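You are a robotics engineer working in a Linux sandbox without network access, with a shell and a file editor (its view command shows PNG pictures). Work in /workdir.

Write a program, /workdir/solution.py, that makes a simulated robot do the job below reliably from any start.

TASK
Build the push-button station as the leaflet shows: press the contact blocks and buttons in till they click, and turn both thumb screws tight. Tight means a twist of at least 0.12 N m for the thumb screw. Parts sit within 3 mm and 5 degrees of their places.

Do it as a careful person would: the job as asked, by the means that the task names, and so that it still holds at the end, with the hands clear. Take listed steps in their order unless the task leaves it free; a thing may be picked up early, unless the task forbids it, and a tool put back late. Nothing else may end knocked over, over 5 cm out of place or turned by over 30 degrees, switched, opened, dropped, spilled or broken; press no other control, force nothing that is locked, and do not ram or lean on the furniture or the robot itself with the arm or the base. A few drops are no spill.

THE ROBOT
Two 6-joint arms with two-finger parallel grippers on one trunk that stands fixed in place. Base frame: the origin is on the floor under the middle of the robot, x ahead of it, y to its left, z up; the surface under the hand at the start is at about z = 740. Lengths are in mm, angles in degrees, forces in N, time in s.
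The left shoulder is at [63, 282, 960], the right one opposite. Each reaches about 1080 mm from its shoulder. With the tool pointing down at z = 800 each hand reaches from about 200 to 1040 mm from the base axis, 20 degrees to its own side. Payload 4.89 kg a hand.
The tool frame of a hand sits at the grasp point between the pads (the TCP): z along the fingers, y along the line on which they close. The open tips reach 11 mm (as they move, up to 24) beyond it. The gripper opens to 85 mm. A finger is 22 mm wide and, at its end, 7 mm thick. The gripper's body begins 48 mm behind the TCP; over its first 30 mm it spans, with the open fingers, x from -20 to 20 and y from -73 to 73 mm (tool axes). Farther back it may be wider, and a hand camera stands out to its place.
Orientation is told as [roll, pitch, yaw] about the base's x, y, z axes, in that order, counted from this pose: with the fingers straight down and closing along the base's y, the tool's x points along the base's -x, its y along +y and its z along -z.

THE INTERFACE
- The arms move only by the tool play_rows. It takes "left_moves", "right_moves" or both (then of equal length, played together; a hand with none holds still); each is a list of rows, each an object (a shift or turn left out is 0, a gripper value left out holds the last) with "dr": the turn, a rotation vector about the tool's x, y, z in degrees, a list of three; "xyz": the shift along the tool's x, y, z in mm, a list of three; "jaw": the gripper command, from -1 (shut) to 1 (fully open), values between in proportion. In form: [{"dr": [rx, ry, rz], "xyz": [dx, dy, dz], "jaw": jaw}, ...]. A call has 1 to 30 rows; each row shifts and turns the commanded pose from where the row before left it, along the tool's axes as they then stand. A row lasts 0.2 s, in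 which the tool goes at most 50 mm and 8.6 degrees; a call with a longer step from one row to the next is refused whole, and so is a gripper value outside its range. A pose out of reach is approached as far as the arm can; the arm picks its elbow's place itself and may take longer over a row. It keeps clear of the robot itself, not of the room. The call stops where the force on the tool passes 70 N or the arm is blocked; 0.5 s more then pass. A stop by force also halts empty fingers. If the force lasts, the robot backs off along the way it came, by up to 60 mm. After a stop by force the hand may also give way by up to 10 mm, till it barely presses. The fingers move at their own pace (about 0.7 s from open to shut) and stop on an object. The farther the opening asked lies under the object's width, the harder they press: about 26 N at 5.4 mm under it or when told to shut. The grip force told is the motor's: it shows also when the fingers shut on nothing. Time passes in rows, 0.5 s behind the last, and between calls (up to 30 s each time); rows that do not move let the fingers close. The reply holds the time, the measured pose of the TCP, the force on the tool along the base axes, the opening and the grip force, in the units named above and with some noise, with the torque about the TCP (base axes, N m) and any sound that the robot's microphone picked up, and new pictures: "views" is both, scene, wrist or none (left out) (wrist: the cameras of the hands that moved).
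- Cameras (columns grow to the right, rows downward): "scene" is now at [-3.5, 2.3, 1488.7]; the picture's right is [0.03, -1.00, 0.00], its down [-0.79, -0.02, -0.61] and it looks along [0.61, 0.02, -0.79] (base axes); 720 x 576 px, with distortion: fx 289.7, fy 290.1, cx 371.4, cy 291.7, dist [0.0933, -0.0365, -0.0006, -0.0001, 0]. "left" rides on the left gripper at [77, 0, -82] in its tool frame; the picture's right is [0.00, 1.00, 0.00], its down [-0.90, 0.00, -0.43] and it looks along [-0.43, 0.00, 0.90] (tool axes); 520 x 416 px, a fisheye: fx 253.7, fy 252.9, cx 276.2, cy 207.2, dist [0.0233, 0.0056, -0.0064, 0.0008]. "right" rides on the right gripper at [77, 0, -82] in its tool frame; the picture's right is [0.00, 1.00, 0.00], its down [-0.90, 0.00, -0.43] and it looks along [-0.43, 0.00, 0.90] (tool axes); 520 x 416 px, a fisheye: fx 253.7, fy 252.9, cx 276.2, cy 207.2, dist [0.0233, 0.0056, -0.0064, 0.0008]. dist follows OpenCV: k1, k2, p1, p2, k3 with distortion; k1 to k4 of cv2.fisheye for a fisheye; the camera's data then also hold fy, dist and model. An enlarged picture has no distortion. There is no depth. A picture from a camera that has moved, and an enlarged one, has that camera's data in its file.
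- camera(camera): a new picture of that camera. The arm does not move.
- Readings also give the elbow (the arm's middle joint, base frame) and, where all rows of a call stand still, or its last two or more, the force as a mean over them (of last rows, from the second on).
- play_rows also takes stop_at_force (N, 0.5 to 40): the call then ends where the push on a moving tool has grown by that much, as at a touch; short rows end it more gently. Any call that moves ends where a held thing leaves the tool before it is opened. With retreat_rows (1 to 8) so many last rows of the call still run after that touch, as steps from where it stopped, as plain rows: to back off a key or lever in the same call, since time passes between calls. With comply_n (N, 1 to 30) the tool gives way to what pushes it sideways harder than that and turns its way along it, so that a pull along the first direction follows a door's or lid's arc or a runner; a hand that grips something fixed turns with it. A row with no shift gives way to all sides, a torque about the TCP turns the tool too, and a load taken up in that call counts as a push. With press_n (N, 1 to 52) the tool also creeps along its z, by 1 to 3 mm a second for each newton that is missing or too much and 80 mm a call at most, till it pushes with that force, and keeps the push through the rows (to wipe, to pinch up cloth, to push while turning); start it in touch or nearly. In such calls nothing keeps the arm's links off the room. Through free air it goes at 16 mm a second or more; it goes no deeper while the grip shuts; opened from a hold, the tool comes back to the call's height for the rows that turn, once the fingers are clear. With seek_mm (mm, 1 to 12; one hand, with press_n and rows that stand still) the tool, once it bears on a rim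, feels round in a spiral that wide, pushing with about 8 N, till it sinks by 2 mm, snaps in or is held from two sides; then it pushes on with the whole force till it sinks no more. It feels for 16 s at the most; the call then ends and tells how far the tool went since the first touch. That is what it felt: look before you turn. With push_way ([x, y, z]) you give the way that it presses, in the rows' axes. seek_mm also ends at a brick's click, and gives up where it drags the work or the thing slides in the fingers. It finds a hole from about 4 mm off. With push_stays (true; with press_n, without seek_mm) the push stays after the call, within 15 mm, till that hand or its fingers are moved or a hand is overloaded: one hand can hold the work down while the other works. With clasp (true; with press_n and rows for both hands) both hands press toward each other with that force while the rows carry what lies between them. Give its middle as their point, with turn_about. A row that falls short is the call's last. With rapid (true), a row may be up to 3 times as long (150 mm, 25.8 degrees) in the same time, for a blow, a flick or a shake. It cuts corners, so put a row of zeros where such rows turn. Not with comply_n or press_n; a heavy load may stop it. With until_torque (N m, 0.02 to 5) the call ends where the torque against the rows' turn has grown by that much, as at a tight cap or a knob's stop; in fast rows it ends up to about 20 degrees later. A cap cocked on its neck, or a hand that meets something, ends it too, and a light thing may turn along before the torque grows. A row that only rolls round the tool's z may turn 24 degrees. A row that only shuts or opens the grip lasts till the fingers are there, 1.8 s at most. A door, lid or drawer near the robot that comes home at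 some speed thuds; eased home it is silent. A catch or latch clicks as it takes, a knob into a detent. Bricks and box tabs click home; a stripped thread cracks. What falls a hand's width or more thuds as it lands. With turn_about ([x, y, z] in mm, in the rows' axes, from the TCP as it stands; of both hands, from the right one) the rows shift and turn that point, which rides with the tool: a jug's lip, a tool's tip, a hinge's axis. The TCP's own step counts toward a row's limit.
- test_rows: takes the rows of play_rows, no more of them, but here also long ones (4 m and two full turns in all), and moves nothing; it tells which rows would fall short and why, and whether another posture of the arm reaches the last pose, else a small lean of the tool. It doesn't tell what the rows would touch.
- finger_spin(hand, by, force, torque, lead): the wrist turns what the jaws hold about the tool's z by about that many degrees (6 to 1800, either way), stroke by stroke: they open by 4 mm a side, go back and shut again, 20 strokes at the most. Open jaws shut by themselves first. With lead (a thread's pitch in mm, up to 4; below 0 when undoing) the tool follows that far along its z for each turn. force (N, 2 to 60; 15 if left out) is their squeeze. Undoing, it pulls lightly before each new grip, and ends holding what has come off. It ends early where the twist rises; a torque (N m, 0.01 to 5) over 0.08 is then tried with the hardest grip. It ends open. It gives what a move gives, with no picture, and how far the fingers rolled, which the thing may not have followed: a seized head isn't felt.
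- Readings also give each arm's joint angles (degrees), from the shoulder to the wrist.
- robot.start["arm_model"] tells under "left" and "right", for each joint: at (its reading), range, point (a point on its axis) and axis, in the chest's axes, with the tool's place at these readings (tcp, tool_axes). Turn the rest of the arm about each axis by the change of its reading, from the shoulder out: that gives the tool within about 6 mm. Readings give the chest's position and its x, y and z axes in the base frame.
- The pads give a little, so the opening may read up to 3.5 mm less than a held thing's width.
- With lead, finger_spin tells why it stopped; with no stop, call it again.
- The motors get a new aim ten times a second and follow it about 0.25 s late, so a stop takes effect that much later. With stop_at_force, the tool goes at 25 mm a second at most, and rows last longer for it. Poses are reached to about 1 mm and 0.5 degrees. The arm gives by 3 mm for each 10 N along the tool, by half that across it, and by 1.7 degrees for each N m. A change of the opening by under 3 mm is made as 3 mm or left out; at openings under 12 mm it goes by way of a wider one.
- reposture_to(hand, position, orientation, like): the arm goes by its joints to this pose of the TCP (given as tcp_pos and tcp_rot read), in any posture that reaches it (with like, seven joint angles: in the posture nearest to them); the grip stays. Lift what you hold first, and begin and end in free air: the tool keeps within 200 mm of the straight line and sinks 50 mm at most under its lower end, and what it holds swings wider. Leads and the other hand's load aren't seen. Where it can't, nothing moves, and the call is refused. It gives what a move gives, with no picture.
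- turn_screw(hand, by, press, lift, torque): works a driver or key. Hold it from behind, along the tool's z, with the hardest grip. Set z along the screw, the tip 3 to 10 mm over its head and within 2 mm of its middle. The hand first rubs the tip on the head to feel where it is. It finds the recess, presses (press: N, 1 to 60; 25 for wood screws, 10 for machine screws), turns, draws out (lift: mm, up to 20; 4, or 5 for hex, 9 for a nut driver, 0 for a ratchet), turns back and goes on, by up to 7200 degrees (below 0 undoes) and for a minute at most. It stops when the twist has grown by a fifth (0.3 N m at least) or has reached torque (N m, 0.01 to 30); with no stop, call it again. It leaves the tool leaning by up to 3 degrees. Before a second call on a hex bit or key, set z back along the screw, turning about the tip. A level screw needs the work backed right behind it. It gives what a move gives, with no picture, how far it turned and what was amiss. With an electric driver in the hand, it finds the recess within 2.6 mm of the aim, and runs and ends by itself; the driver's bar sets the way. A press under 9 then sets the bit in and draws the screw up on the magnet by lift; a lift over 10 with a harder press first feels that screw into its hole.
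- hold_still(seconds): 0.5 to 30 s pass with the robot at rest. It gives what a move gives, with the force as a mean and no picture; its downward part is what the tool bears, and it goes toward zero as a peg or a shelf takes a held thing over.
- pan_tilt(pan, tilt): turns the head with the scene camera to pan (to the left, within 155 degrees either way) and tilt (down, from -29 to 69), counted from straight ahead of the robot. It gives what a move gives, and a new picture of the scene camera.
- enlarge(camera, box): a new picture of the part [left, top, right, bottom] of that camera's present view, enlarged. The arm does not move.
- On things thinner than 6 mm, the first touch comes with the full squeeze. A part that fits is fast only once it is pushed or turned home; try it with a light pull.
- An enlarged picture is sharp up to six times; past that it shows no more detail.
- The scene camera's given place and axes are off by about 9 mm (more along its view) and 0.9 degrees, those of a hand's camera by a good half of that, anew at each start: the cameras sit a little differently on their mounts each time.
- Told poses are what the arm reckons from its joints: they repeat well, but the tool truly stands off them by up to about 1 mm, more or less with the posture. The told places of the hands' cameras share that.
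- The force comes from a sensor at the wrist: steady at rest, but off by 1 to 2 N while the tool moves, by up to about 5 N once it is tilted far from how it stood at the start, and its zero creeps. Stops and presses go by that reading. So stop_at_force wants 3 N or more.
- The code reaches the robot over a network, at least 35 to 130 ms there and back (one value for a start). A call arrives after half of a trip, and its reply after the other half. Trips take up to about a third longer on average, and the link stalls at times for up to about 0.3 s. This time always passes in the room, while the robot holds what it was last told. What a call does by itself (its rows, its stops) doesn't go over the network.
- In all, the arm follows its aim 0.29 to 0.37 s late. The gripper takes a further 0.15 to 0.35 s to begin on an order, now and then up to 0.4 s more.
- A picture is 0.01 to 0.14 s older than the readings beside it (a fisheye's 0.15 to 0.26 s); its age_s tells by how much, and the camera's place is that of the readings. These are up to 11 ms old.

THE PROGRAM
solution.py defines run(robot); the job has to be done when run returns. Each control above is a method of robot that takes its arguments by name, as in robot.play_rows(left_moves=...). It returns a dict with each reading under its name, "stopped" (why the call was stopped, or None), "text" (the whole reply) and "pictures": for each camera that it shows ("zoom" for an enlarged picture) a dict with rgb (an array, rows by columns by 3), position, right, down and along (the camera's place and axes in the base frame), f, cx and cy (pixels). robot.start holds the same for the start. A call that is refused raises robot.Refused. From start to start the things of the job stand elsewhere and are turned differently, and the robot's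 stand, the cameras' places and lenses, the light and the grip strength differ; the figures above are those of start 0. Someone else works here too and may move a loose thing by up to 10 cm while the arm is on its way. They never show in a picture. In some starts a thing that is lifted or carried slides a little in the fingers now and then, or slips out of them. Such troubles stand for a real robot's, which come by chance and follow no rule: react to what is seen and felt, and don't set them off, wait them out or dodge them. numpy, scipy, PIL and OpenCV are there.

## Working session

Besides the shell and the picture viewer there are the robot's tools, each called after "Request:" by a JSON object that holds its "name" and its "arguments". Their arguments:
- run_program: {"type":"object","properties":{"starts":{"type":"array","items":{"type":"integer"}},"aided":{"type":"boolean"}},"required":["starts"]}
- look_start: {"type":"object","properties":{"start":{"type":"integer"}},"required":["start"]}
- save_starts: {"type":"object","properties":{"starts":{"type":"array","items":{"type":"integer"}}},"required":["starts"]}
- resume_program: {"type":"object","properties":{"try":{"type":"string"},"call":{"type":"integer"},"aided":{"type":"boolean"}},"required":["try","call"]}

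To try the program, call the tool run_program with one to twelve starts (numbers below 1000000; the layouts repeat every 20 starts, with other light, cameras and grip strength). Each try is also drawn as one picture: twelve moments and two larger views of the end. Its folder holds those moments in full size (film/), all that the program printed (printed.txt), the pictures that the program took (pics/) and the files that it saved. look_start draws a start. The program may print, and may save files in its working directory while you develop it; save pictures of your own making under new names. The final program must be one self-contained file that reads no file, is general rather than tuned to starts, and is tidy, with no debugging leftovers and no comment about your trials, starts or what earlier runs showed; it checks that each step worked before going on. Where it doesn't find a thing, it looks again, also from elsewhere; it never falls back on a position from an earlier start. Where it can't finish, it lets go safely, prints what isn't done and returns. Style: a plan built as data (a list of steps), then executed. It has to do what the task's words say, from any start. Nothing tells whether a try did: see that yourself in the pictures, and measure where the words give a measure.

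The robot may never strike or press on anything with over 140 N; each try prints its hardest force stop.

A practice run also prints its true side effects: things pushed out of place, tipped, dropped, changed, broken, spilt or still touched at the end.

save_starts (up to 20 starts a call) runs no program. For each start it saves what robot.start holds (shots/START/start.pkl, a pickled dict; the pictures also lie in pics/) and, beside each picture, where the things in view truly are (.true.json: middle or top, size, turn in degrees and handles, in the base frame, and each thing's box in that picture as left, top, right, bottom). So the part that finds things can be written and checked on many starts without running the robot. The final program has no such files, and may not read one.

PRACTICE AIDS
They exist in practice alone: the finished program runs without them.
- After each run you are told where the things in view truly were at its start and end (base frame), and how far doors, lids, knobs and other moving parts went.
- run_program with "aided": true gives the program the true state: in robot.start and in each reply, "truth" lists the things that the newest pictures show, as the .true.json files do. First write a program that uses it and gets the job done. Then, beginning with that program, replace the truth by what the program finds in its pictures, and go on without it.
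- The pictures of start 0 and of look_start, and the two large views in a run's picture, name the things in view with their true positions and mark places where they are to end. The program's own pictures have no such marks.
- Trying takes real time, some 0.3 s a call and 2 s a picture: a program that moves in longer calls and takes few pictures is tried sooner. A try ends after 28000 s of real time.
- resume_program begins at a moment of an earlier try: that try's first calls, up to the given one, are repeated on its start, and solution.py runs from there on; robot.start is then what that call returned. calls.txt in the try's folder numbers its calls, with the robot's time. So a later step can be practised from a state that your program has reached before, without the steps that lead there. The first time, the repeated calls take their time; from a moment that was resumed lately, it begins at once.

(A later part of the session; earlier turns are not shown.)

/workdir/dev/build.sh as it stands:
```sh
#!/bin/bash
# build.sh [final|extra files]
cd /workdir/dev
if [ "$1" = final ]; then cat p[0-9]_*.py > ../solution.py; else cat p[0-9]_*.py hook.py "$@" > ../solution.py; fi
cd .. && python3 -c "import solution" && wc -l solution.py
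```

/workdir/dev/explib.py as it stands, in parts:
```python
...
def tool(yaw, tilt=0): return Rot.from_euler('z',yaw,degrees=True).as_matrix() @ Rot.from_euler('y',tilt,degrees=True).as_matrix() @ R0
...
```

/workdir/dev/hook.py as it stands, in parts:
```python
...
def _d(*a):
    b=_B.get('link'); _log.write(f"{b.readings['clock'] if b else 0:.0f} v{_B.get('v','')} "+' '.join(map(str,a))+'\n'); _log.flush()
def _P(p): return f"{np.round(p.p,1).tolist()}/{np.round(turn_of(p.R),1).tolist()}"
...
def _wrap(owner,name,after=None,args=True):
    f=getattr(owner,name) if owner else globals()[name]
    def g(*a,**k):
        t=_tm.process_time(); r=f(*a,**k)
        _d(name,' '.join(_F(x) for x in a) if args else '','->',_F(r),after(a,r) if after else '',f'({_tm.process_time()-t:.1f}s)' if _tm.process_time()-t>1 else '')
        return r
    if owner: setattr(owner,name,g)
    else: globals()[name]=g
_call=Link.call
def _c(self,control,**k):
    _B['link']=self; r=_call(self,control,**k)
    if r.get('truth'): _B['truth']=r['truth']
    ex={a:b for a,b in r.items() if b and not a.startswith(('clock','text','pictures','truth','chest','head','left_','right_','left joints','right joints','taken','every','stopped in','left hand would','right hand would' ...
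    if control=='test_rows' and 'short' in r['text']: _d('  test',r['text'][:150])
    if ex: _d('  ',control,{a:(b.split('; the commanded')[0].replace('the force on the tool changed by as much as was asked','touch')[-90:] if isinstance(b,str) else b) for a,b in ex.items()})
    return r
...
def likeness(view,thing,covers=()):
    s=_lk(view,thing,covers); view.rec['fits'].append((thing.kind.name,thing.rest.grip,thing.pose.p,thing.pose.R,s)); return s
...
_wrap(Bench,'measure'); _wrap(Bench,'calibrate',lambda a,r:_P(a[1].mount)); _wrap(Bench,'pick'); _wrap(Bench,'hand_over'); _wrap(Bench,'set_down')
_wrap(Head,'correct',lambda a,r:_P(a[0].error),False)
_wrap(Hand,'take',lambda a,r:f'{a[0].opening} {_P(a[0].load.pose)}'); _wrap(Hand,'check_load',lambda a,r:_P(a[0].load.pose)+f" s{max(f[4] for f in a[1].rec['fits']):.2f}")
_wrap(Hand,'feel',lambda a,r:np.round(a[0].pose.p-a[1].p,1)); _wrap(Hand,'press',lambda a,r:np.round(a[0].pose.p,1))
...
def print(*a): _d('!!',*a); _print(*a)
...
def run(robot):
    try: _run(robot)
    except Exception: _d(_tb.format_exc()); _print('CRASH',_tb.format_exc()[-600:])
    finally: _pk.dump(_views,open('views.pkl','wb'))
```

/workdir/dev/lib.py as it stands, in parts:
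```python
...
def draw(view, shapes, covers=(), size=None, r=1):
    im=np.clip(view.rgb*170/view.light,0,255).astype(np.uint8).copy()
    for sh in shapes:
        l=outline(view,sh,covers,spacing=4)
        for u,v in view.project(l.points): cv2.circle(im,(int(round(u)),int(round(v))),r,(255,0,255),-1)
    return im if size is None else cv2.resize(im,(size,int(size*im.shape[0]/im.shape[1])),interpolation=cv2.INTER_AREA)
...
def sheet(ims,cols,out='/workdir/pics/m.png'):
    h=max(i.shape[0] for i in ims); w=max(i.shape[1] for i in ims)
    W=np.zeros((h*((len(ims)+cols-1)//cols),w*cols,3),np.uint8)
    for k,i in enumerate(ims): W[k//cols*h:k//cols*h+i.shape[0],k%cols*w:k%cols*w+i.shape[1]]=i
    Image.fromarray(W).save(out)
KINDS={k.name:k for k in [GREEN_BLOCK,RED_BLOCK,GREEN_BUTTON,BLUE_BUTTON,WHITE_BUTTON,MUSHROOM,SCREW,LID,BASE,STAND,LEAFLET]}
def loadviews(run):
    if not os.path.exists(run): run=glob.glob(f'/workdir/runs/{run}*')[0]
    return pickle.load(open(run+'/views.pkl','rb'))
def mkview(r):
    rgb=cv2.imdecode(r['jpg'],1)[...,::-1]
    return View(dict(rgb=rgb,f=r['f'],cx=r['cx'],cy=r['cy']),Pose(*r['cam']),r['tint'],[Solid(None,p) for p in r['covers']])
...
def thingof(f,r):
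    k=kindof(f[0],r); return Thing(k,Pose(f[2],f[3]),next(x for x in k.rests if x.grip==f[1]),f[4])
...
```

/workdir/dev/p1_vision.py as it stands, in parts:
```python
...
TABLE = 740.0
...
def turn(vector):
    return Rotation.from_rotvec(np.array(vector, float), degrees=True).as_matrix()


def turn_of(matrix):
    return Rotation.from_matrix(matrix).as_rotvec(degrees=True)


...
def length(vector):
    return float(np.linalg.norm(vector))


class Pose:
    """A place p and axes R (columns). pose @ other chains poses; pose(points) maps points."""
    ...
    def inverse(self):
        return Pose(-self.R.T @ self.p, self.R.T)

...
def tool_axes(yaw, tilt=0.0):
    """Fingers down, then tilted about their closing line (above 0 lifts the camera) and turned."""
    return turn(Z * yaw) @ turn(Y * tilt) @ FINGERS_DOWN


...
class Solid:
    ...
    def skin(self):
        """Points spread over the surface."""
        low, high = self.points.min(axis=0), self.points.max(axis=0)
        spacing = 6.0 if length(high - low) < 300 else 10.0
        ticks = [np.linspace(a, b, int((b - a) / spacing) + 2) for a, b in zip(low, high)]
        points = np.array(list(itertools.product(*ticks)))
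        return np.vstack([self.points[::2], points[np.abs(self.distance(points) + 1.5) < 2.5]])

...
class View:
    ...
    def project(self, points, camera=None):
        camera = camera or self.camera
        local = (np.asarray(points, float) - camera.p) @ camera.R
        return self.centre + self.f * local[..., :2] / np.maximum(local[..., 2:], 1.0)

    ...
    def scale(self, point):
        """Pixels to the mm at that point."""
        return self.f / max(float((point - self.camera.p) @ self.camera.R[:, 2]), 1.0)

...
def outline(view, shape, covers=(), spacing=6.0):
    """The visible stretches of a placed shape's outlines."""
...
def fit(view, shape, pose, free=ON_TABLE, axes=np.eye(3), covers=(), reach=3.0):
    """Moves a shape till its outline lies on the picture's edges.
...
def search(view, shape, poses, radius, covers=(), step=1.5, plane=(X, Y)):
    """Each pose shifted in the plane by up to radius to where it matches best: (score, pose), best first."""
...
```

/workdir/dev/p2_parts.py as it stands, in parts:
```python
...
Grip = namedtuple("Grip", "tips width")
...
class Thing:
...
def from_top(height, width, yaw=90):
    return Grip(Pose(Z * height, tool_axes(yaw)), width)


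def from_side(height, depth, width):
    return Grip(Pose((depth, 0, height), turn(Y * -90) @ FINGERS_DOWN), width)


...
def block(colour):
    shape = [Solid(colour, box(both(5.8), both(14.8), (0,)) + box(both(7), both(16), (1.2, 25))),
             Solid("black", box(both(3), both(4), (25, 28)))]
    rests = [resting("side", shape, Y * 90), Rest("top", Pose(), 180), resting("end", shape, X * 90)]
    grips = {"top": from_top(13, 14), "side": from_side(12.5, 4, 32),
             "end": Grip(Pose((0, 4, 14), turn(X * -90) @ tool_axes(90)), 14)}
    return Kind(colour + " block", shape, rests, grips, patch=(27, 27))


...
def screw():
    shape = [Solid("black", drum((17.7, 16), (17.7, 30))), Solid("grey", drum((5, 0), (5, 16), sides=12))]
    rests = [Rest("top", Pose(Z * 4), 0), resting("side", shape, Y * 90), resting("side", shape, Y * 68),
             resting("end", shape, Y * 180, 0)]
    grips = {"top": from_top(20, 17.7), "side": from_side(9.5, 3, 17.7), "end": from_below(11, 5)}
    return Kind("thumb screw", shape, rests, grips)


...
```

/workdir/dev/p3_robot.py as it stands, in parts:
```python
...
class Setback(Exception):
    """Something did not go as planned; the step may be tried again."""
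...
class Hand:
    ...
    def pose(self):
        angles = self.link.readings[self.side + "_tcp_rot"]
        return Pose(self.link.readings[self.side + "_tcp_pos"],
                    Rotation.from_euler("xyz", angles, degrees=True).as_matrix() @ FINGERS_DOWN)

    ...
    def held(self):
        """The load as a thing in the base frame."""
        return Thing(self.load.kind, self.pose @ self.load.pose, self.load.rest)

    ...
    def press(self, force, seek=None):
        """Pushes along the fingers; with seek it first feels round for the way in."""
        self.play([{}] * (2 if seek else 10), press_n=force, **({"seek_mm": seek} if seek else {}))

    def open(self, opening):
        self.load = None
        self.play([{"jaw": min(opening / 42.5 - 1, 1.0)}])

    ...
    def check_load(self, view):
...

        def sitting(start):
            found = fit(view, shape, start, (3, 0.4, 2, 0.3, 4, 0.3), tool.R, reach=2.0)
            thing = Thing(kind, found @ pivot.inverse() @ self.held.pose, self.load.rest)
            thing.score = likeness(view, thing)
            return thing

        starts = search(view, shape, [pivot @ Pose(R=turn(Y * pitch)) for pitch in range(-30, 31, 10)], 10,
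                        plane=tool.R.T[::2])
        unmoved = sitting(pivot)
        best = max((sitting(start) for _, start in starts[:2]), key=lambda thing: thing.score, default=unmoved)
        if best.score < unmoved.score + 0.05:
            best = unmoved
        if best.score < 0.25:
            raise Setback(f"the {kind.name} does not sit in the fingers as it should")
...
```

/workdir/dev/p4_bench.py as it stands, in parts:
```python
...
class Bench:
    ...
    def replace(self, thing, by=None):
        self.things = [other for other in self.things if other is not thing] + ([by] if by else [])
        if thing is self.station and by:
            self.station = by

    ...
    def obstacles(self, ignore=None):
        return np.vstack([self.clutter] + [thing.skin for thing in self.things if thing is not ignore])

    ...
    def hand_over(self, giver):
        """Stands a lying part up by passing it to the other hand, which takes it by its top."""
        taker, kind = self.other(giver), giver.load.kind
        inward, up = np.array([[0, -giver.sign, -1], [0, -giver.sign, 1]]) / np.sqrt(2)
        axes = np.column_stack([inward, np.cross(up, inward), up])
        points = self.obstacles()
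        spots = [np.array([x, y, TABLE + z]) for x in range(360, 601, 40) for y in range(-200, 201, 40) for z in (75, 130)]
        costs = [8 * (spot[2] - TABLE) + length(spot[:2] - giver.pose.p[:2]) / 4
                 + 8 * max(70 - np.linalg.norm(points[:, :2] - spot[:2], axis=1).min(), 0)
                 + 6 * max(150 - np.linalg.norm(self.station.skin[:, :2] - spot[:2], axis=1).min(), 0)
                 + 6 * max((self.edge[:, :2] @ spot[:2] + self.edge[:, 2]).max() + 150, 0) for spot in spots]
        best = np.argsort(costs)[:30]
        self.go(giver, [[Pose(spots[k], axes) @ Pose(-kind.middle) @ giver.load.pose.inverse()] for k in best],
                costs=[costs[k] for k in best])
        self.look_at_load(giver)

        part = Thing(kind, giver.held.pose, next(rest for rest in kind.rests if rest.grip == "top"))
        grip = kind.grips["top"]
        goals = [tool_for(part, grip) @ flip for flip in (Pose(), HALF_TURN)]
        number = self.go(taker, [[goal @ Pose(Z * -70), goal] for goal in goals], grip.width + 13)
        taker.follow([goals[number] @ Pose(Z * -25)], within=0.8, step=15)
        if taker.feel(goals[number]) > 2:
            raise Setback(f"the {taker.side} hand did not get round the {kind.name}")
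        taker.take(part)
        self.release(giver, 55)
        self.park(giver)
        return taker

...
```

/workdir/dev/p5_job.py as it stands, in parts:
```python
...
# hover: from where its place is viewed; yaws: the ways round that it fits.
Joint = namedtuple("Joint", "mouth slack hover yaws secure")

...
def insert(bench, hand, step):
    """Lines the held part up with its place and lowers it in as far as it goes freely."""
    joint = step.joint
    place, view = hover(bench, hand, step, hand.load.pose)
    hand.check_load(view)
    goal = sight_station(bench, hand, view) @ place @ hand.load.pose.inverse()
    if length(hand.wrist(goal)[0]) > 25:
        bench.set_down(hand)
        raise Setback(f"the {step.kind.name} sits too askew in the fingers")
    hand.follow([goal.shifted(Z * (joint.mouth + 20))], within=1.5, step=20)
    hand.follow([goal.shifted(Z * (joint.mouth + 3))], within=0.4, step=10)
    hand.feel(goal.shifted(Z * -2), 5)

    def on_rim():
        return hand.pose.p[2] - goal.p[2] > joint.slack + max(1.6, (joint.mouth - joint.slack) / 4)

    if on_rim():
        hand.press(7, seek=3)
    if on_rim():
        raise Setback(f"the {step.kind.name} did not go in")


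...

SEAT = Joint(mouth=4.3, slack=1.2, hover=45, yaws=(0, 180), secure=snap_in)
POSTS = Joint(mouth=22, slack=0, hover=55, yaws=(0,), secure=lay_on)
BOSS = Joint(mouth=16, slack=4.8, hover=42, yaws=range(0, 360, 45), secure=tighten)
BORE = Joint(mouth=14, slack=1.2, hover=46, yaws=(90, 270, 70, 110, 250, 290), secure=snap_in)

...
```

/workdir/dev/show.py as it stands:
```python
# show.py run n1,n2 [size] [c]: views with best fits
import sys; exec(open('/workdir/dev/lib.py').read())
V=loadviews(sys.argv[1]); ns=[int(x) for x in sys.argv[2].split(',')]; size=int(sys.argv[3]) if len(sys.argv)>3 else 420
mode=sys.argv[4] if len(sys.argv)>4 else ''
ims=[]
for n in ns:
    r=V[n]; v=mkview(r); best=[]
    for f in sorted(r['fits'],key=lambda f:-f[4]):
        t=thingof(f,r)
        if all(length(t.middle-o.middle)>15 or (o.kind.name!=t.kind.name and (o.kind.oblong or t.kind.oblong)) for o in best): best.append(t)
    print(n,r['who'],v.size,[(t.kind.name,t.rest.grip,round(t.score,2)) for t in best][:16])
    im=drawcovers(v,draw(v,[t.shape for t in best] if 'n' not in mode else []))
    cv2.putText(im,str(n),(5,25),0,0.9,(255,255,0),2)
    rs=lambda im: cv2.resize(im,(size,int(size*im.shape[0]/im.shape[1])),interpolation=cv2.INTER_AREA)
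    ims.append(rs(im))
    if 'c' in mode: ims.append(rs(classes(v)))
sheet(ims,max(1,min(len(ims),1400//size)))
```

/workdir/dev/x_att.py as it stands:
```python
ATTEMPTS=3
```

View /workdir/pics/m.png

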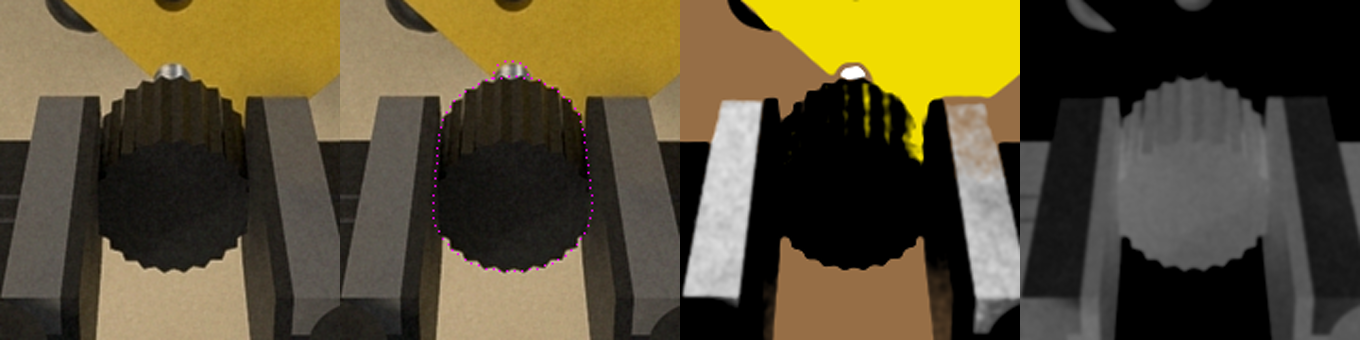

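```bash
cd /workdir && python3 - <<'EOF'
s=open('dev/p3_robot.py').read()
old=s[s.index("        def sitting(start):"):]
new='''        def sitting(start):
            found = fit(view, shape, start, (3, 0.4, 2, 0.3, 4, 0.3), tool.R, reach=2.0)
            thing = Thing(kind, found @ pivot.inverse() @ self.held.pose, self.load.rest)
            thing.score, moved = likeness(view, thing), pivot.inverse() @ found
            return thing.score - 0.012 * length(moved.p) - 0.003 * length(turn_of(moved.R)), thing

        starts = search(view, shape, [pivot @ Pose(R=turn(Y * pitch)) for pitch in range(-40, 41, 10)], 10,
                        plane=tool.R.T[::2])
        _, best = max((sitting(start) for start in [pivot] + [pose for _, pose in starts[:4]]), key=lambda entry: entry[0])
        if best.score < 0.25:
            raise Setback(f"the {kind.name} does not sit in the fingers as it should")
        self.load.pose = tool.inverse() @ best.pose
'''
s=s.replace(old,new); open('dev/p3_robot.py','w').write(s)

s=open('dev/p4_bench.py').read()
old=s[s.index("        inward, up = np.array("):s.index("        points = self.obstacles()\n        spots")]
new='''        top = giver.load.pose.R[:, 2]
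        lean = turn(X * -giver.sign * (90 if top[2] > 0.7 else 45))
        axes = max((lean @ tool_axes(yaw) for yaw in (90, -90)), key=lambda axes: (axes @ (top + 0.1 * X))[2])
'''
s=s.replace(old,new)
s=s.replace("for z in (75, 130)]","for z in (75, 130)]")
s=s.replace("[[Pose(spots[k], axes) @ Pose(-kind.middle) @ giver.load.pose.inverse()] for k in best]","[[Pose(spots[k], axes) @ Pose(-giver.load.middle)] for k in best]")
s=s.replace("spots = [np.array([x, y, TABLE + z]) for x in range(360, 601, 40) for y in range(-200, 201, 40) for z in (75, 130)]",
 "heights = (150, 200) if top[2] > 0.7 else (75, 130)\n        spots = [np.array([x, y, TABLE + z]) for x in range(360, 601, 40) for y in range(-200, 201, 40) for z in heights]")
open('dev/p4_bench.py','w').write(s)

s=open('dev/p5_job.py').read()
s=s.replace('"mouth slack hover yaws secure"','"mouth slack hover yaws seek secure"')
s=s.replace("    if on_rim():\n        hand.press(7, seek=3)","    if on_rim() and joint.seek:\n        hand.press(7, joint.seek)")
s=s.replace("yaws=(0, 180), secure","yaws=(0, 180), seek=3, secure").replace("yaws=(0,), secure","yaws=(0,), seek=3, secure").replace("range(0, 360, 45), secure","range(0, 360, 45), seek=0, secure").replace("250, 290), secure","250, 290), seek=3, secure")
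open('dev/p5_job.py','w').write(s)

s=open('dev/hook.py').read()
s=s.replace("""lambda a,r:_P(a[0].load.pose)+f" s{max(f[4] for f in a[1].rec['fits']):.2f}")""","""lambda a,r:_L(a[0])+f" s{max(f[4] for f in a[1].rec['fits']):.2f} "+_tr(a[0]))""")
s=s.replace("""lambda a,r:f'{a[0].opening} {_P(a[0].load.pose)}')""","""lambda a,r:f'{a[0].opening} {_L(a[0])}')""")
s=s.replace("_wrap(Head,'correct'","""def _L(h):
    l=h.load; z=l.pose.R[:,2]; return f"mid{np.round(l.middle,1).tolist()} pitch{np.degrees(np.arctan2(z[0],-z[2])):.1f}"
def _tr(h):
    T=_B.get('truth')
    if not T: return ''
    k=h.load.kind; c=h.held.pose((k.skin.min(axis=0)+k.skin.max(axis=0))/2)
    t=min(T,key=lambda t:length(np.array(t['centre'])-c)); return f"err{np.round(h.pose.R.T@(c-t['centre']),1).tolist()} truetilt {t['tilt']} vs {np.degrees(np.arccos(min(1,h.held.pose.R[2,2]))):.0f}"
_wrap(Head,'correct'""")
s=s.replace("    _B['link']=self; r=_call(self,control,**k)","""    _B['link']=self; r=_call(self,control,**k)
    if 'left the tool' in str(r.get('stopped')): _d('DROP at',r['left_tcp_pos'],r['right_tcp_pos'])""")
s=s.replace("    finally: _pk.dump","    finally: _print=None; _pk.dump") if False else s
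open('dev/hook.py','w').write(s)
EOF
cat > /tmp/a.py <<'EOF'
exec(open('/workdir/dev/lib.py').read())
for sign in (1,-1):
  for top in (X,-X,Z):
    lean = turn(X * -sign * (90 if top[2] > 0.7 else 45))
    axes = max((lean @ tool_axes(yaw) for yaw in (90, -90)), key=lambda axes: (axes @ (top + 0.1 * X))[2])
    print(sign,top,'tool z',axes[:,2].round(2),'tool x',axes[:,0].round(2),'part z',(axes@top).round(2))
EOF
python3 /tmp/a.py; echo "ATTEMPTS=4" > dev/x_att.py; dev/build.sh x_att.py
```

```text
1 [1. 0. 0.] tool z [ 0.   -0.71 -0.71] tool x [-0.   -0.71  0.71] part z [-0.   -0.71  0.71]
1 [-1. -0. -0.] tool z [ 0.   -0.71 -0.71] tool x [-0.    0.71 -0.71] part z [ 0.   -0.71  0.71]
1 [0. 0. 1.] tool z [ 0. -1. -0.] tool x [-0. -0.  1.] part z [ 0. -1. -0.]
-1 [1. 0. 0.] tool z [ 0.    0.71 -0.71] tool x [-0.    0.71  0.71] part z [-0.    0.71  0.71]
-1 [-1. -0. -0.] tool z [ 0.    0.71 -0.71] tool x [-0.   -0.71 -0.71] part z [0.   0.71 0.71]
-1 [0. 0. 1.] tool z [ 0.  1. -0.] tool x [-0.  0.  1.] part z [ 0.  1. -0.]
1496 solution.py
```

```bash
cd /workdir && python3 - <<'EOF'
s=open('dev/p2_parts.py').read()
s=s.replace("Grip(Pose((0, 4, 14), turn(X * -90)","Grip(Pose((0, 5, 1), turn(X * -90)")
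s=s.replace('"top": from_top(20, 17.7), "side": from_side(9.5, 3, 17.7)','"top": from_top(22.5, 17.7), "side": from_side(10, 3, 17.7)')
open('dev/p2_parts.py','w').write(s)
EOF
dev/build.sh x_att.py
```

```text
1496 solution.py
```

Request:
{"name": "run_program", "arguments": {"starts": [1,2,3,6], "aided": true}}

```text
start 1: the program ran to its end; ended at 982 s after 427 calls; force stops 0; side effects: none; picture: runs/019_start1/film.png
truly, at the start (base frame, mm): station base middle [478.0, 136.0, 762.0], turned -160.0 degrees; station lid middle [641.0, -153.0, 753.0], turned -117.0 degrees; contact block middle [489.0, -52.0, 747.0], turned -70.0 degrees; push button middle [409.0, -199.0, 756.0], turned 112.0 degrees; contact block middle [602.0, 319.0, 747.0], turned 107.0 degrees; push button middle [403.0, -106.0, 756.0], turned 141.0 degrees; contact block middle [479.0, 267.0, 747.0], turned 2.0 degrees; push button middle [554.0, 21.0, 756.0], turned -174.0 degrees; contact block middle [435.0, 317.0, 747.0], turned -99.0 degrees; mushroom button middle [503.0, -115.0, 762.0], turned -72.0 degrees; thumb screw middle [713.0, 219.0, 759.0], turned 68.0 degrees; thumb screw middle [694.0, 172.0, 759.0], turned 68.0 degrees; screw stand middle [703.0, 196.0, 750.0], turned -112.0 degrees; leaflet middle [864.0, -47.0, 873.0], turned -92.0 degrees; shipping label middle [613.0, -530.0, 815.0], turned -90.0 degrees; label feeder middle [651.0, -530.0, 777.0], turned -90.0 degrees
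truly, at the end (base frame, mm): station base middle [474.0, 134.0, 762.0], turned -158.0 degrees; station lid middle [467.0, 131.0, 775.0], turned -158.0 degrees; contact block middle [486.0, 139.0, 758.0], turned -158.0 degrees; push button middle [525.0, 155.0, 791.0], turned 120.0 degrees; contact block middle [447.0, 123.0, 758.0], turned 23.0 degrees; push button middle [486.0, 139.0, 791.0], turned 158.0 degrees; contact block middle [525.0, 154.0, 758.0], turned 23.0 degrees; push button middle [447.0, 124.0, 791.0], turned -168.0 degrees; contact block middle [408.0, 108.0, 758.0], turned 22.0 degrees; mushroom button middle [408.0, 108.0, 796.0], turned -64.0 degrees; thumb screw middle [372.0, 93.0, 787.0], turned 68.0 degrees; thumb screw middle [561.0, 169.0, 787.0], turned 34.0 degrees
third green contact block: the fingers met 0 mm instead of the green block
The station is built.

start 2: the program ran to its end; ended at 1014 s after 470 calls; force stops 0; side effects: none; picture: runs/019_start2/film.png
truly, at the start (base frame, mm): station base middle [525.0, 35.0, 762.0], turned -91.0 degrees; station lid middle [400.0, -60.0, 753.0], turned 115.0 degrees; contact block middle [646.0, 74.0, 747.0], turned -105.0 degrees; push button middle [612.0, -20.0, 756.0], turned 147.0 degrees; contact block middle [540.0, 389.0, 747.0], turned -59.0 degrees; push button middle [491.0, -336.0, 756.0], turned 139.0 degrees; contact block middle [622.0, 150.0, 747.0], turned -65.0 degrees; push button middle [523.0, -258.0, 756.0], turned 81.0 degrees; contact block middle [528.0, 246.0, 747.0], turned -27.0 degrees; mushroom button middle [344.0, -311.0, 762.0], turned -146.0 degrees; thumb screw middle [655.0, 334.0, 759.0], turned 58.0 degrees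; thumb screw middle [629.0, 291.0, 759.0], turned 58.0 degrees; screw stand middle [642.0, 313.0, 750.0], turned -122.0 degrees; shipping label middle [613.0, -530.0, 815.0], turned -90.0 degrees; leaflet middle [843.0, -2.0, 873.0], turned -84.0 degrees; label feeder middle [651.0, -530.0, 777.0], turned -90.0 degrees
truly, at the end (base frame, mm): station base middle [523.0, 30.0, 762.0], turned -90.0 degrees; station lid middle [523.0, 21.0, 775.0], turned -90.0 degrees; contact block middle [523.0, 84.0, 758.0], turned 90.0 degrees; push button middle [523.0, 84.0, 791.0], turned 92.0 degrees; contact block middle [523.0, 0.0, 758.0], turned 90.0 degrees; push button middle [523.0, 42.0, 791.0], turned -79.0 degrees; contact block middle [523.0, 42.0, 758.0], turned 90.0 degrees; push button middle [522.0, 0.0, 791.0], turned 11.0 degrees; contact block middle [522.0, -42.0, 758.0], turned 90.0 degrees; mushroom button middle [522.0, -42.0, 796.0], turned -77.0 degrees; thumb screw middle [522.0, -81.0, 787.0], turned 44.0 degrees; thumb screw middle [523.0, 123.0, 787.0], turned 45.0 degrees
first thumb screw: the thumb screw did not go in
second thumb screw: the thumb screw did not go in
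blue button: the blue button slipped out of the right hand
The station is built.

start 3: the program ran to its end; ended at 1026 s after 453 calls; force stops 0; side effects: none; picture: runs/019_start3/film.png
truly, at the start (base frame, mm): station base middle [601.0, -58.0, 762.0], turned -174.0 degrees; station lid middle [642.0, -261.0, 753.0], turned 164.0 degrees; contact block middle [482.0, 332.0, 747.0], turned -107.0 degrees; push button middle [417.0, -201.0, 756.0], turned -40.0 degrees; contact block middle [661.0, 173.0, 747.0], turned 52.0 degrees; push button middle [418.0, -106.0, 756.0], turned 174.0 degrees; contact block middle [482.0, 116.0, 747.0], turned -173.0 degrees; push button middle [431.0, -52.0, 756.0], turned 83.0 degrees; contact block middle [735.0, 93.0, 747.0], turned -104.0 degrees; mushroom button middle [395.0, -394.0, 762.0], turned 27.0 degrees; thumb screw middle [644.0, 95.0, 759.0], turned 119.0 degrees; thumb screw middle [668.0, 51.0, 759.0], turned 119.0 degrees; screw stand middle [656.0, 73.0, 750.0], turned -61.0 degrees; leaflet middle [910.0, -26.0, 873.0], turned -88.0 degrees; shipping label middle [663.0, -630.0, 815.0], turned -90.0 degrees; stick box middle [440.0, -575.0, 754.0], turned -90.0 degrees
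truly, at the end (base frame, mm): station base middle [596.0, -63.0, 762.0], turned -175.0 degrees; station lid middle [588.0, -64.0, 775.0], turned -175.0 degrees; contact block middle [567.0, -66.0, 758.0], turned 5.0 degrees; push button middle [651.0, -59.0, 791.0], turned -50.0 degrees; contact block middle [608.0, -62.0, 758.0], turned 5.0 degrees; push button middle [609.0, -62.0, 791.0], turned 174.0 degrees; contact block middle [650.0, -58.0, 758.0], turned 5.0 degrees; push button middle [567.0, -66.0, 791.0], turned 84.0 degrees; contact block middle [525.0, -70.0, 758.0], turned 5.0 degrees; mushroom button middle [525.0, -70.0, 796.0], turned 27.0 degrees; thumb screw middle [486.0, -73.0, 787.0], turned 121.0 degrees; thumb screw middle [689.0, -55.0, 787.0], turned 113.0 degrees
first thumb screw: the thumb screw did not go in
second thumb screw: the thumb screw did not go in
blue button: the blue button did not go in
white button: the white button is not where it was seen
The station is built.

start 6: the program ran to its end; ended at 166 s after 87 calls; force stops 0; side effects: none; picture: runs/019_start6/film.png
truly, at the start (base frame, mm): station base middle [708.0, -278.0, 762.0], turned 174.0 degrees; station lid middle [701.0, -93.0, 753.0], turned 83.0 degrees; contact block middle [548.0, 12.0, 747.0], turned 73.0 degrees; push button middle [465.0, -146.0, 756.0], turned -95.0 degrees; contact block middle [513.0, 271.0, 747.0], turned 109.0 degrees; push button middle [658.0, -366.0, 756.0], turned -116.0 degrees; contact block middle [686.0, 79.0, 747.0], turned 61.0 degrees; push button middle [584.0, -88.0, 756.0], turned -96.0 degrees; contact block middle [590.0, 304.0, 747.0], turned -13.0 degrees; mushroom button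 middle [544.0, -425.0, 762.0], turned 109.0 degrees; thumb screw middle [724.0, 216.0, 759.0], turned 91.0 degrees; thumb screw middle [724.0, 166.0, 759.0], turned 91.0 degrees; stick box middle [490.0, -525.0, 754.0], turned -90.0 degrees; sensor box middle [490.0, -618.0, 758.0], turned -90.0 degrees; wrist camera middle [603.0, -570.0, 758.0], turned -86.0 degrees; shipping label middle [713.0, -580.0, 815.0], turned -90.0 degrees
truly, at the end (base frame, mm): station base middle [696.0, -239.0, 762.0], turned 177.0 degrees; station lid middle [701.0, -93.0, 753.0], turned 83.0 degrees; contact block middle [548.0, 12.0, 747.0], turned 73.0 degrees; push button middle [465.0, -146.0, 756.0], turned -95.0 degrees; contact block middle [513.0, 271.0, 747.0], turned 109.0 degrees; push button middle [658.0, -366.0, 756.0], turned -116.0 degrees; contact block middle [686.0, 79.0, 747.0], turned 61.0 degrees; push button middle [584.0, -88.0, 756.0], turned -96.0 degrees; contact block middle [590.0, 304.0, 747.0], turned -13.0 degrees; mushroom button middle [544.0, -425.0, 762.0], turned 109.0 degrees; thumb screw middle [724.0, 216.0, 759.0], turned 91.0 degrees; thumb screw middle [724.0, 166.0, 759.0], turned 91.0 degrees
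setting the base within reach: the station slipped out of the right hand
setting the base within reach: the left hand has no clear way there
setting the base within reach: the left hand has no clear way there
setting the base within reach: the left hand has no clear way there
Not done: setting the base within reach, first green contact block, second green contact block, third green contact block, red contact block, lid, first thumb screw, second thumb screw, green button, blue button, white button, mushroom button
```

```bash
cd /workdir
for s in 1 2 3; do echo == $s; grep -h "check_load\|take \|!!\|DROP\|finger_spin\|first touch" runs/019_start$s/dbg.txt | sed -E 's/ <[^>]*>//; s/ -> None//; s/(left|right) +/\1 /; s/stopped in row . \((left|right) hand\): //' | cut -c1-130 | awk '/take/{t=$0; sub(/.*take [a-z]+ /,"",t); next} /check_load/{sub(/check_load /,""); print $0 " | was " t; t=""; next} {print}' | sed -E 's/mid//g; s/pitch/p/g; s/truetilt/tt/; s/, /,/g' | cut -c1-140; done
```

```text
== 1
83 v11 left [4.0,-0.1,19.8] p-91.4 s0.49 err[-0.6,-0.2,-0.2] tt 45 vs 47  | was 32.0 [3.6,0.0,20.4] p-89.7 
108 v12 right [0.4,0.2,29.4] p-2.1 s0.78 err[0.7,-0.2,0.2] tt 1 vs 3  | was 14.0 [-0.2,0.0,28.9] p0.3 
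151 v17 right [3.6,0.4,19.2] p-91.9 s0.53 err[0.1,0.2,-0.4] tt 45 vs 47  | was 32.0 [3.5,0.0,19.2] p-89.9 
175 v18 left [-0.9,-0.2,28.4] p-1.1 s0.62 err[-0.3,-0.4,0.1] tt 2 vs 1  | was 14.0 [0.2,0.0,27.9] p-0.1 
190 v18    play_rows {'stopped': 'it sank and bears again,or is held from two sides','the left tool went since the first touch':
221 v22 !! third green contact block: the fingers met 0 mm instead of the green block
255 v27 left [-4.4,-0.2,19.4] p91.8 s0.89 err[-0.6,-0.2,0.1] tt 45 vs 47  | was 32.0 [-3.6,0.0,19.0] p89.7 
275 v28 right [1.5,0.2,28.6] p-0.8 s0.75 err[1.0,-0.1,0.8] tt 2 vs 1  | was 14.3 [0.5,0.0,28.7] p0.0 
317 v33 left [-4.5,-0.2,19.7] p91.7 s0.90 err[-0.4,-0.8,0.3] tt 45 vs 47  | was 32.0 [-3.9,0.0,19.1] p90.0 
339 v34 right [0.1,0.2,29.7] p-0.4 s0.64 err[0.2,-0.4,1.0] tt 2 vs 1  | was 14.3 [-0.1,0.0,29.6] p0.3 
356 v34    play_rows {'stopped': 'it sank and bears again,or is held from two sides','the right tool went since the first touch'
391 v39 right [0.2,0.2,14.7] p0.3 s0.56 err[0.1,1.0,1.4] tt 1 vs 1  | was 58.0 [0.2,0.0,15.1] p0.1 
408 v39    play_rows {'stopped': 'it sank and bears again,or is held from two sides','the right tool went since the first touch'
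444 v44 left [0.5,-0.0,22.7] p1.8 s0.57 err[-0.6,0.1,-1.2] tt 0 vs 2  | was 17.7 [0.2,-0.0,23.8] p-0.1 
521 v45    finger_spin {'fingers rolled': 1040.0,'strokes': 7}
583 v45    finger_spin {'fingers rolled': 900.0,'strokes': 6}
621 v45    finger_spin {'stopped': 'the twist at the wrist rose to the torque asked for','fingers rolled': 227.0,'strokes': 4}
647 v50 left [-0.7,-0.1,24.1] p1.4 s0.60 err[-1.3,0.1,0.9] tt 0 vs 1  | was 17.7 [0.1,-0.0,23.4] p0.1 
730 v51    finger_spin {'fingers rolled': 1080.0,'strokes': 7}
793 v51    finger_spin {'fingers rolled': 920.0,'strokes': 6}
828 v51    finger_spin {'stopped': 'the twist at the wrist rose to the torque asked for','fingers rolled': 181.0,'strokes': 4}
855 v56 right [2.0,0.2,16.5] p2.8 s0.77 err[1.0,0.5,-1.0] tt 0 vs 3  | was 24.7 [0.4,-0.0,18.0] p0.1 
886 v61 right [1.1,0.0,18.1] p2.1 s0.75 err[0.6,0.8,0.2] tt 1 vs 2  | was 24.7 [0.1,-0.0,18.6] p-0.1 
924 v66 left [0.7,-0.2,15.4] p9.2 s0.36 err[0.7,-0.2,-2.9] tt 1 vs 9  | was 24.7 [-0.4,-0.0,18.5] p0.2 
934 v66    play_rows {'stopped': 'it sank and bears again,or is held from two sides','the left tool went since the first touch':
961 v71 right [0.1,0.3,13.9] p0.3 s0.78 err[-0.2,1.2,0.0] tt 1 vs 1  | was 39.5 [0.0,-0.0,13.6] p0.0 
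982 v72 !! The station is built.
== 2
81 v11 left [3.6,0.1,18.7] p-92.2 s0.50 err[-1.2,0.1,-0.1] tt 45 vs 47  | was 31.8 [3.2,0.0,19.3] p-90.0 
104 v12 right [0.3,0.4,30.3] p-2.2 s0.72 err[0.0,0.6,0.1] tt 1 vs 2  | was 14.3 [-0.3,0.0,29.0] p0.0 
140 v17 left [4.1,0.2,16.6] p-95.6 s0.50 err[-0.1,0.1,-1.2] tt 45 vs 50  | was 32.5 [3.2,0.0,18.9] p-90.1 
159 v18 right [-0.3,0.5,29.6] p-1.2 s0.73 err[-0.7,1.1,0.8] tt 3 vs 2  | was 14.7 [-0.5,0.0,29.0] p0.1 
172 v18    play_rows {'stopped': 'it sank and bears again,or is held from two sides','the right tool went since the first touch'
208 v23 left [5.7,0.1,22.5] p-91.0 s0.54 err[-1.8,0.5,0.1] tt 44 vs 46  | was 31.8 [3.6,0.0,19.4] p-89.7 
228 v24 right [0.5,0.3,29.9] p-1.8 s0.79 err[-0.2,-0.0,0.7] tt 2 vs 2  | was 14.0 [-0.1,0.0,28.3] p0.0 
239 v24    play_rows {'stopped': 'it sank and bears again,or is held from two sides','the right tool went since the first touch'
273 v29 left [4.1,0.1,20.4] p-89.9 s0.49 err[0.0,0.1,-1.3] tt 45 vs 45  | was 31.8 [3.7,0.0,19.0] p-90.0 
293 v30 right [0.6,0.3,29.5] p-1.7 s0.67 err[0.1,-0.2,0.2] tt 0 vs 2  | was 14.0 [-0.0,0.0,28.6] p0.2 
337 v35 right [0.4,0.2,13.6] p0.4 s0.55 err[0.9,0.2,1.6] tt 0 vs 0  | was 58.1 [0.1,0.0,13.6] p0.1 
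380 v40 left [-0.1,0.1,24.7] p0.9 s0.70 err[-1.9,-0.3,1.2] tt 1 vs 1  | was 17.8 [0.9,-0.0,23.5] p0.1 
386 v40 !! first thumb screw: the thumb screw did not go in
393 v42 left [0.2,0.1,24.3] p1.4 s0.71 err[-1.2,-0.6,1.3] tt 1 vs 0  | was 
476 v43    finger_spin {'fingers rolled': 1070.0,'strokes': 7}
540 v43    finger_spin {'fingers rolled': 900.0,'strokes': 6}
577 v43    finger_spin {'stopped': 'the twist at the wrist rose to the torque asked for','fingers rolled': 213.0,'strokes': 4}
603 v48 left [-0.6,0.1,24.7] p1.1 s0.66 err[-1.7,-0.1,0.8] tt 0 vs 1  | was 17.8 [0.4,-0.0,23.5] p0.4 
610 v48 !! second thumb screw: the thumb screw did not go in
617 v50 left [-0.7,0.1,24.9] p1.3 s0.69 err[-1.8,0.0,1.1] tt 0 vs 0  | was 
700 v51    finger_spin {'fingers rolled': 1080.0,'strokes': 7}
762 v51    finger_spin {'fingers rolled': 910.0,'strokes': 6}
800 v51    finger_spin {'stopped': 'the twist at the wrist rose to the torque asked for','fingers rolled': 181.0,'strokes': 4}
826 v56 right [0.5,0.2,17.0] p1.1 s0.76 err[0.2,0.3,-1.0] tt 0 vs 1  | was 24.8 [-0.1,-0.0,17.9] p0.1 
864 v60 DROP at [399.9,309.9,1280.4] [519.9,21.0,868.1]
864 v60 !! blue button: the blue button slipped out of the right hand
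902 v65 right [20.5,0.4,11.0] p72.4 s0.86 err[0.7,0.3,-2.1] tt 29 vs 27  | was 29.7 [21.4,-0.0,16.5] p89.7 
923 v66 left [0.7,-0.1,17.4] p1.6 s0.71 err[0.1,0.7,-2.0] tt 2 vs 1  | was 24.5 [0.1,-0.0,18.3] p0.2 
957 v71 right [0.6,0.2,17.1] p0.2 s0.47 err[0.8,0.2,-0.7] tt 0 vs 0  | was 24.5 [0.5,-0.0,18.4] p0.0 
994 v76 right [0.0,0.2,13.8] p-0.1 s0.80 err[-0.3,0.5,0.9] tt 0 vs 0  | was 39.5 [0.0,-0.0,13.4] p-0.4 
1014 v77 !! The station is built.
== 3
85 v11 left [-3.9,-0.7,20.0] p91.9 s0.90 err[-1.0,-1.0,1.0] tt 45 vs 47  | was 32.5 [-3.6,0.0,19.5] p89.9 
108 v12 right [0.8,-0.0,26.9] p-0.9 s0.65 err[-0.7,0.2,0.8] tt 1 vs 1  | was 14.3 [-0.1,0.0,28.3] p0.1 
153 v17 left [4.8,-0.7,17.4] p-93.8 s0.60 err[0.7,-0.7,-1.0] tt 45 vs 49  | was 31.9 [4.1,0.0,19.0] p-90.0 
176 v18 right [0.1,0.1,27.6] p-0.7 s0.57 err[0.3,0.5,0.7] tt 2 vs 0  | was 14.3 [0.2,0.0,27.7] p-0.2 
216 v23 left [-4.4,-0.7,19.0] p91.0 s0.89 err[-1.2,-0.7,-0.1] tt 45 vs 46  | was 31.9 [-3.6,0.0,18.7] p90.1 
238 v24 right [1.7,-0.2,27.3] p-1.0 s0.56 err[-0.6,-0.4,0.9] tt 1 vs 1  | was 13.9 [0.7,0.0,28.2] p0.2 
283 v29 left [3.5,-1.0,19.7] p-89.4 s0.58 err[-0.8,-1.0,0.7] tt 45 vs 45  | was 31.9 [3.9,0.0,19.0] p-90.1 
306 v30 right [-0.5,-0.2,28.9] p-0.6 s0.53 err[-0.3,-0.4,0.2] tt 1 vs 1  | was 13.9 [0.0,0.0,28.3] p0.3 
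344 v35 right [-0.1,-0.3,13.5] p0.1 s0.50 err[0.6,-0.6,1.4] tt 0 vs 0  | was 58.0 [-0.1,0.0,14.2] p0.0 
357 v35    play_rows {'stopped': 'it sank and bears again,or is held from two sides','the right tool went since the first touch'
394 v40 left [0.8,-0.3,22.7] p0.5 s0.79 err[0.3,0.0,-0.8] tt 1 vs 1  | was 17.1 [0.2,-0.0,23.5] p0.1 
401 v40 !! first thumb screw: the thumb screw did not go in
408 v42 left [0.1,-0.5,23.5] p1.0 s0.79 err[-0.7,-0.7,0.0] tt 1 vs 0  | was 
492 v43    finger_spin {'fingers rolled': 1080.0,'strokes': 7}
556 v43    finger_spin {'fingers rolled': 900.0,'strokes': 6}
591 v43    finger_spin {'stopped': 'the twist at the wrist rose to the torque asked for','fingers rolled': 200.0,'strokes': 4}
619 v48 left [-0.3,-0.3,24.1] p0.1 s0.73 err[-0.7,0.2,0.2] tt 1 vs 0  | was 17.7 [0.1,-0.0,23.9] p-0.4 
626 v48 !! second thumb screw: the thumb screw did not go in
634 v50 left [-0.8,-0.7,24.7] p0.4 s0.74 err[-1.2,-0.9,1.1] tt 1 vs 0  | was 
717 v51    finger_spin {'fingers rolled': 1080.0,'strokes': 7}
783 v51    finger_spin {'fingers rolled': 910.0,'strokes': 6}
810 v51    finger_spin {'stopped': 'the twist at the wrist rose to the torque asked for','fingers rolled': 140.0,'strokes': 3}
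837 v56 right [-0.5,-0.1,17.2] p0.2 s0.74 err[-0.2,-0.4,-0.2] tt 0 vs 0  | was 24.8 [-0.8,-0.0,17.9] p0.2 
875 v61 right [2.8,-0.0,15.1] p2.7 s0.72 err[2.4,-0.4,-2.1] tt 0 vs 3  | was 24.5 [0.5,-0.0,18.2] p-0.1 
889 v61    play_rows {'stopped': 'it sank and bears again,or is held from two sides','the right tool went since the first touch'
889 v61 !! blue button: the blue button did not go in
896 v63 right [2.6,-0.2,15.8] p5.6 s0.76 err[0.9,-0.9,-1.9] tt 2 vs 3  | was 
924 v66 !! white button: the white button is not where it was seen
952 v71 right [3.0,-0.2,19.0] p11.2 s0.53 err[0.2,-0.3,0.1] tt 0 vs 11  | was 24.5 [0.6,-0.0,18.9] p0.1 
969 v71    play_rows {'stopped': 'it sank and bears again,or is held from two sides','the right tool went since the first touch'
1005 v76 right [-0.2,-0.1,13.1] p0.2 s0.77 err[0.1,-0.9,0.7] tt 0 vs 0  | was 39.7 [-0.3,-0.0,13.0] p-0.2 
1026 v77 !! The station is built.
```

```bash
cd /workdir && cat > /tmp/a.py <<'EOF'
exec(open('/workdir/dev/lib.py').read())
ims=[]
for run,ns in (('019_start3',(60,61,70,71)),('019_start1',(55,56,65,66)),('019_start2',(65,75,76,40))):
  V=loadviews(run)
  for n in ns:
    r=V[n]; v=mkview(r)
    held=[(h,x) for h,x in r['hands'].items() if x[2]]
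    if held:
        tool=Pose(*held[0][1][0]); l=held[0][1][2]; t=Thing(KINDS[l[0]],tool@Pose(l[2],l[3]))
    else: t=thingof(r['fits'][-1],r)
    c=v.project(t.middle); h=32*v.scale(t.middle); k=340/(2*h)
    im=cv2.warpAffine(draw(v,[]),np.array([[k,0,-k*(c[0]-h)],[0,k,-k*(c[1]-h)]]),(340,340),flags=cv2.INTER_CUBIC)
    for u,w in (v.project(outline(v,t.shape,spacing=5).points)-c+h)*k: im[int(round(w)),int(round(u))]=(255,0,255); im[int(round(w)),min(339,int(round(u))+1)]=(255,0,255)
    ims.append(im)
sheet(ims,4)
EOF
python3 /tmp/a.py
```

```text
(no output)
```

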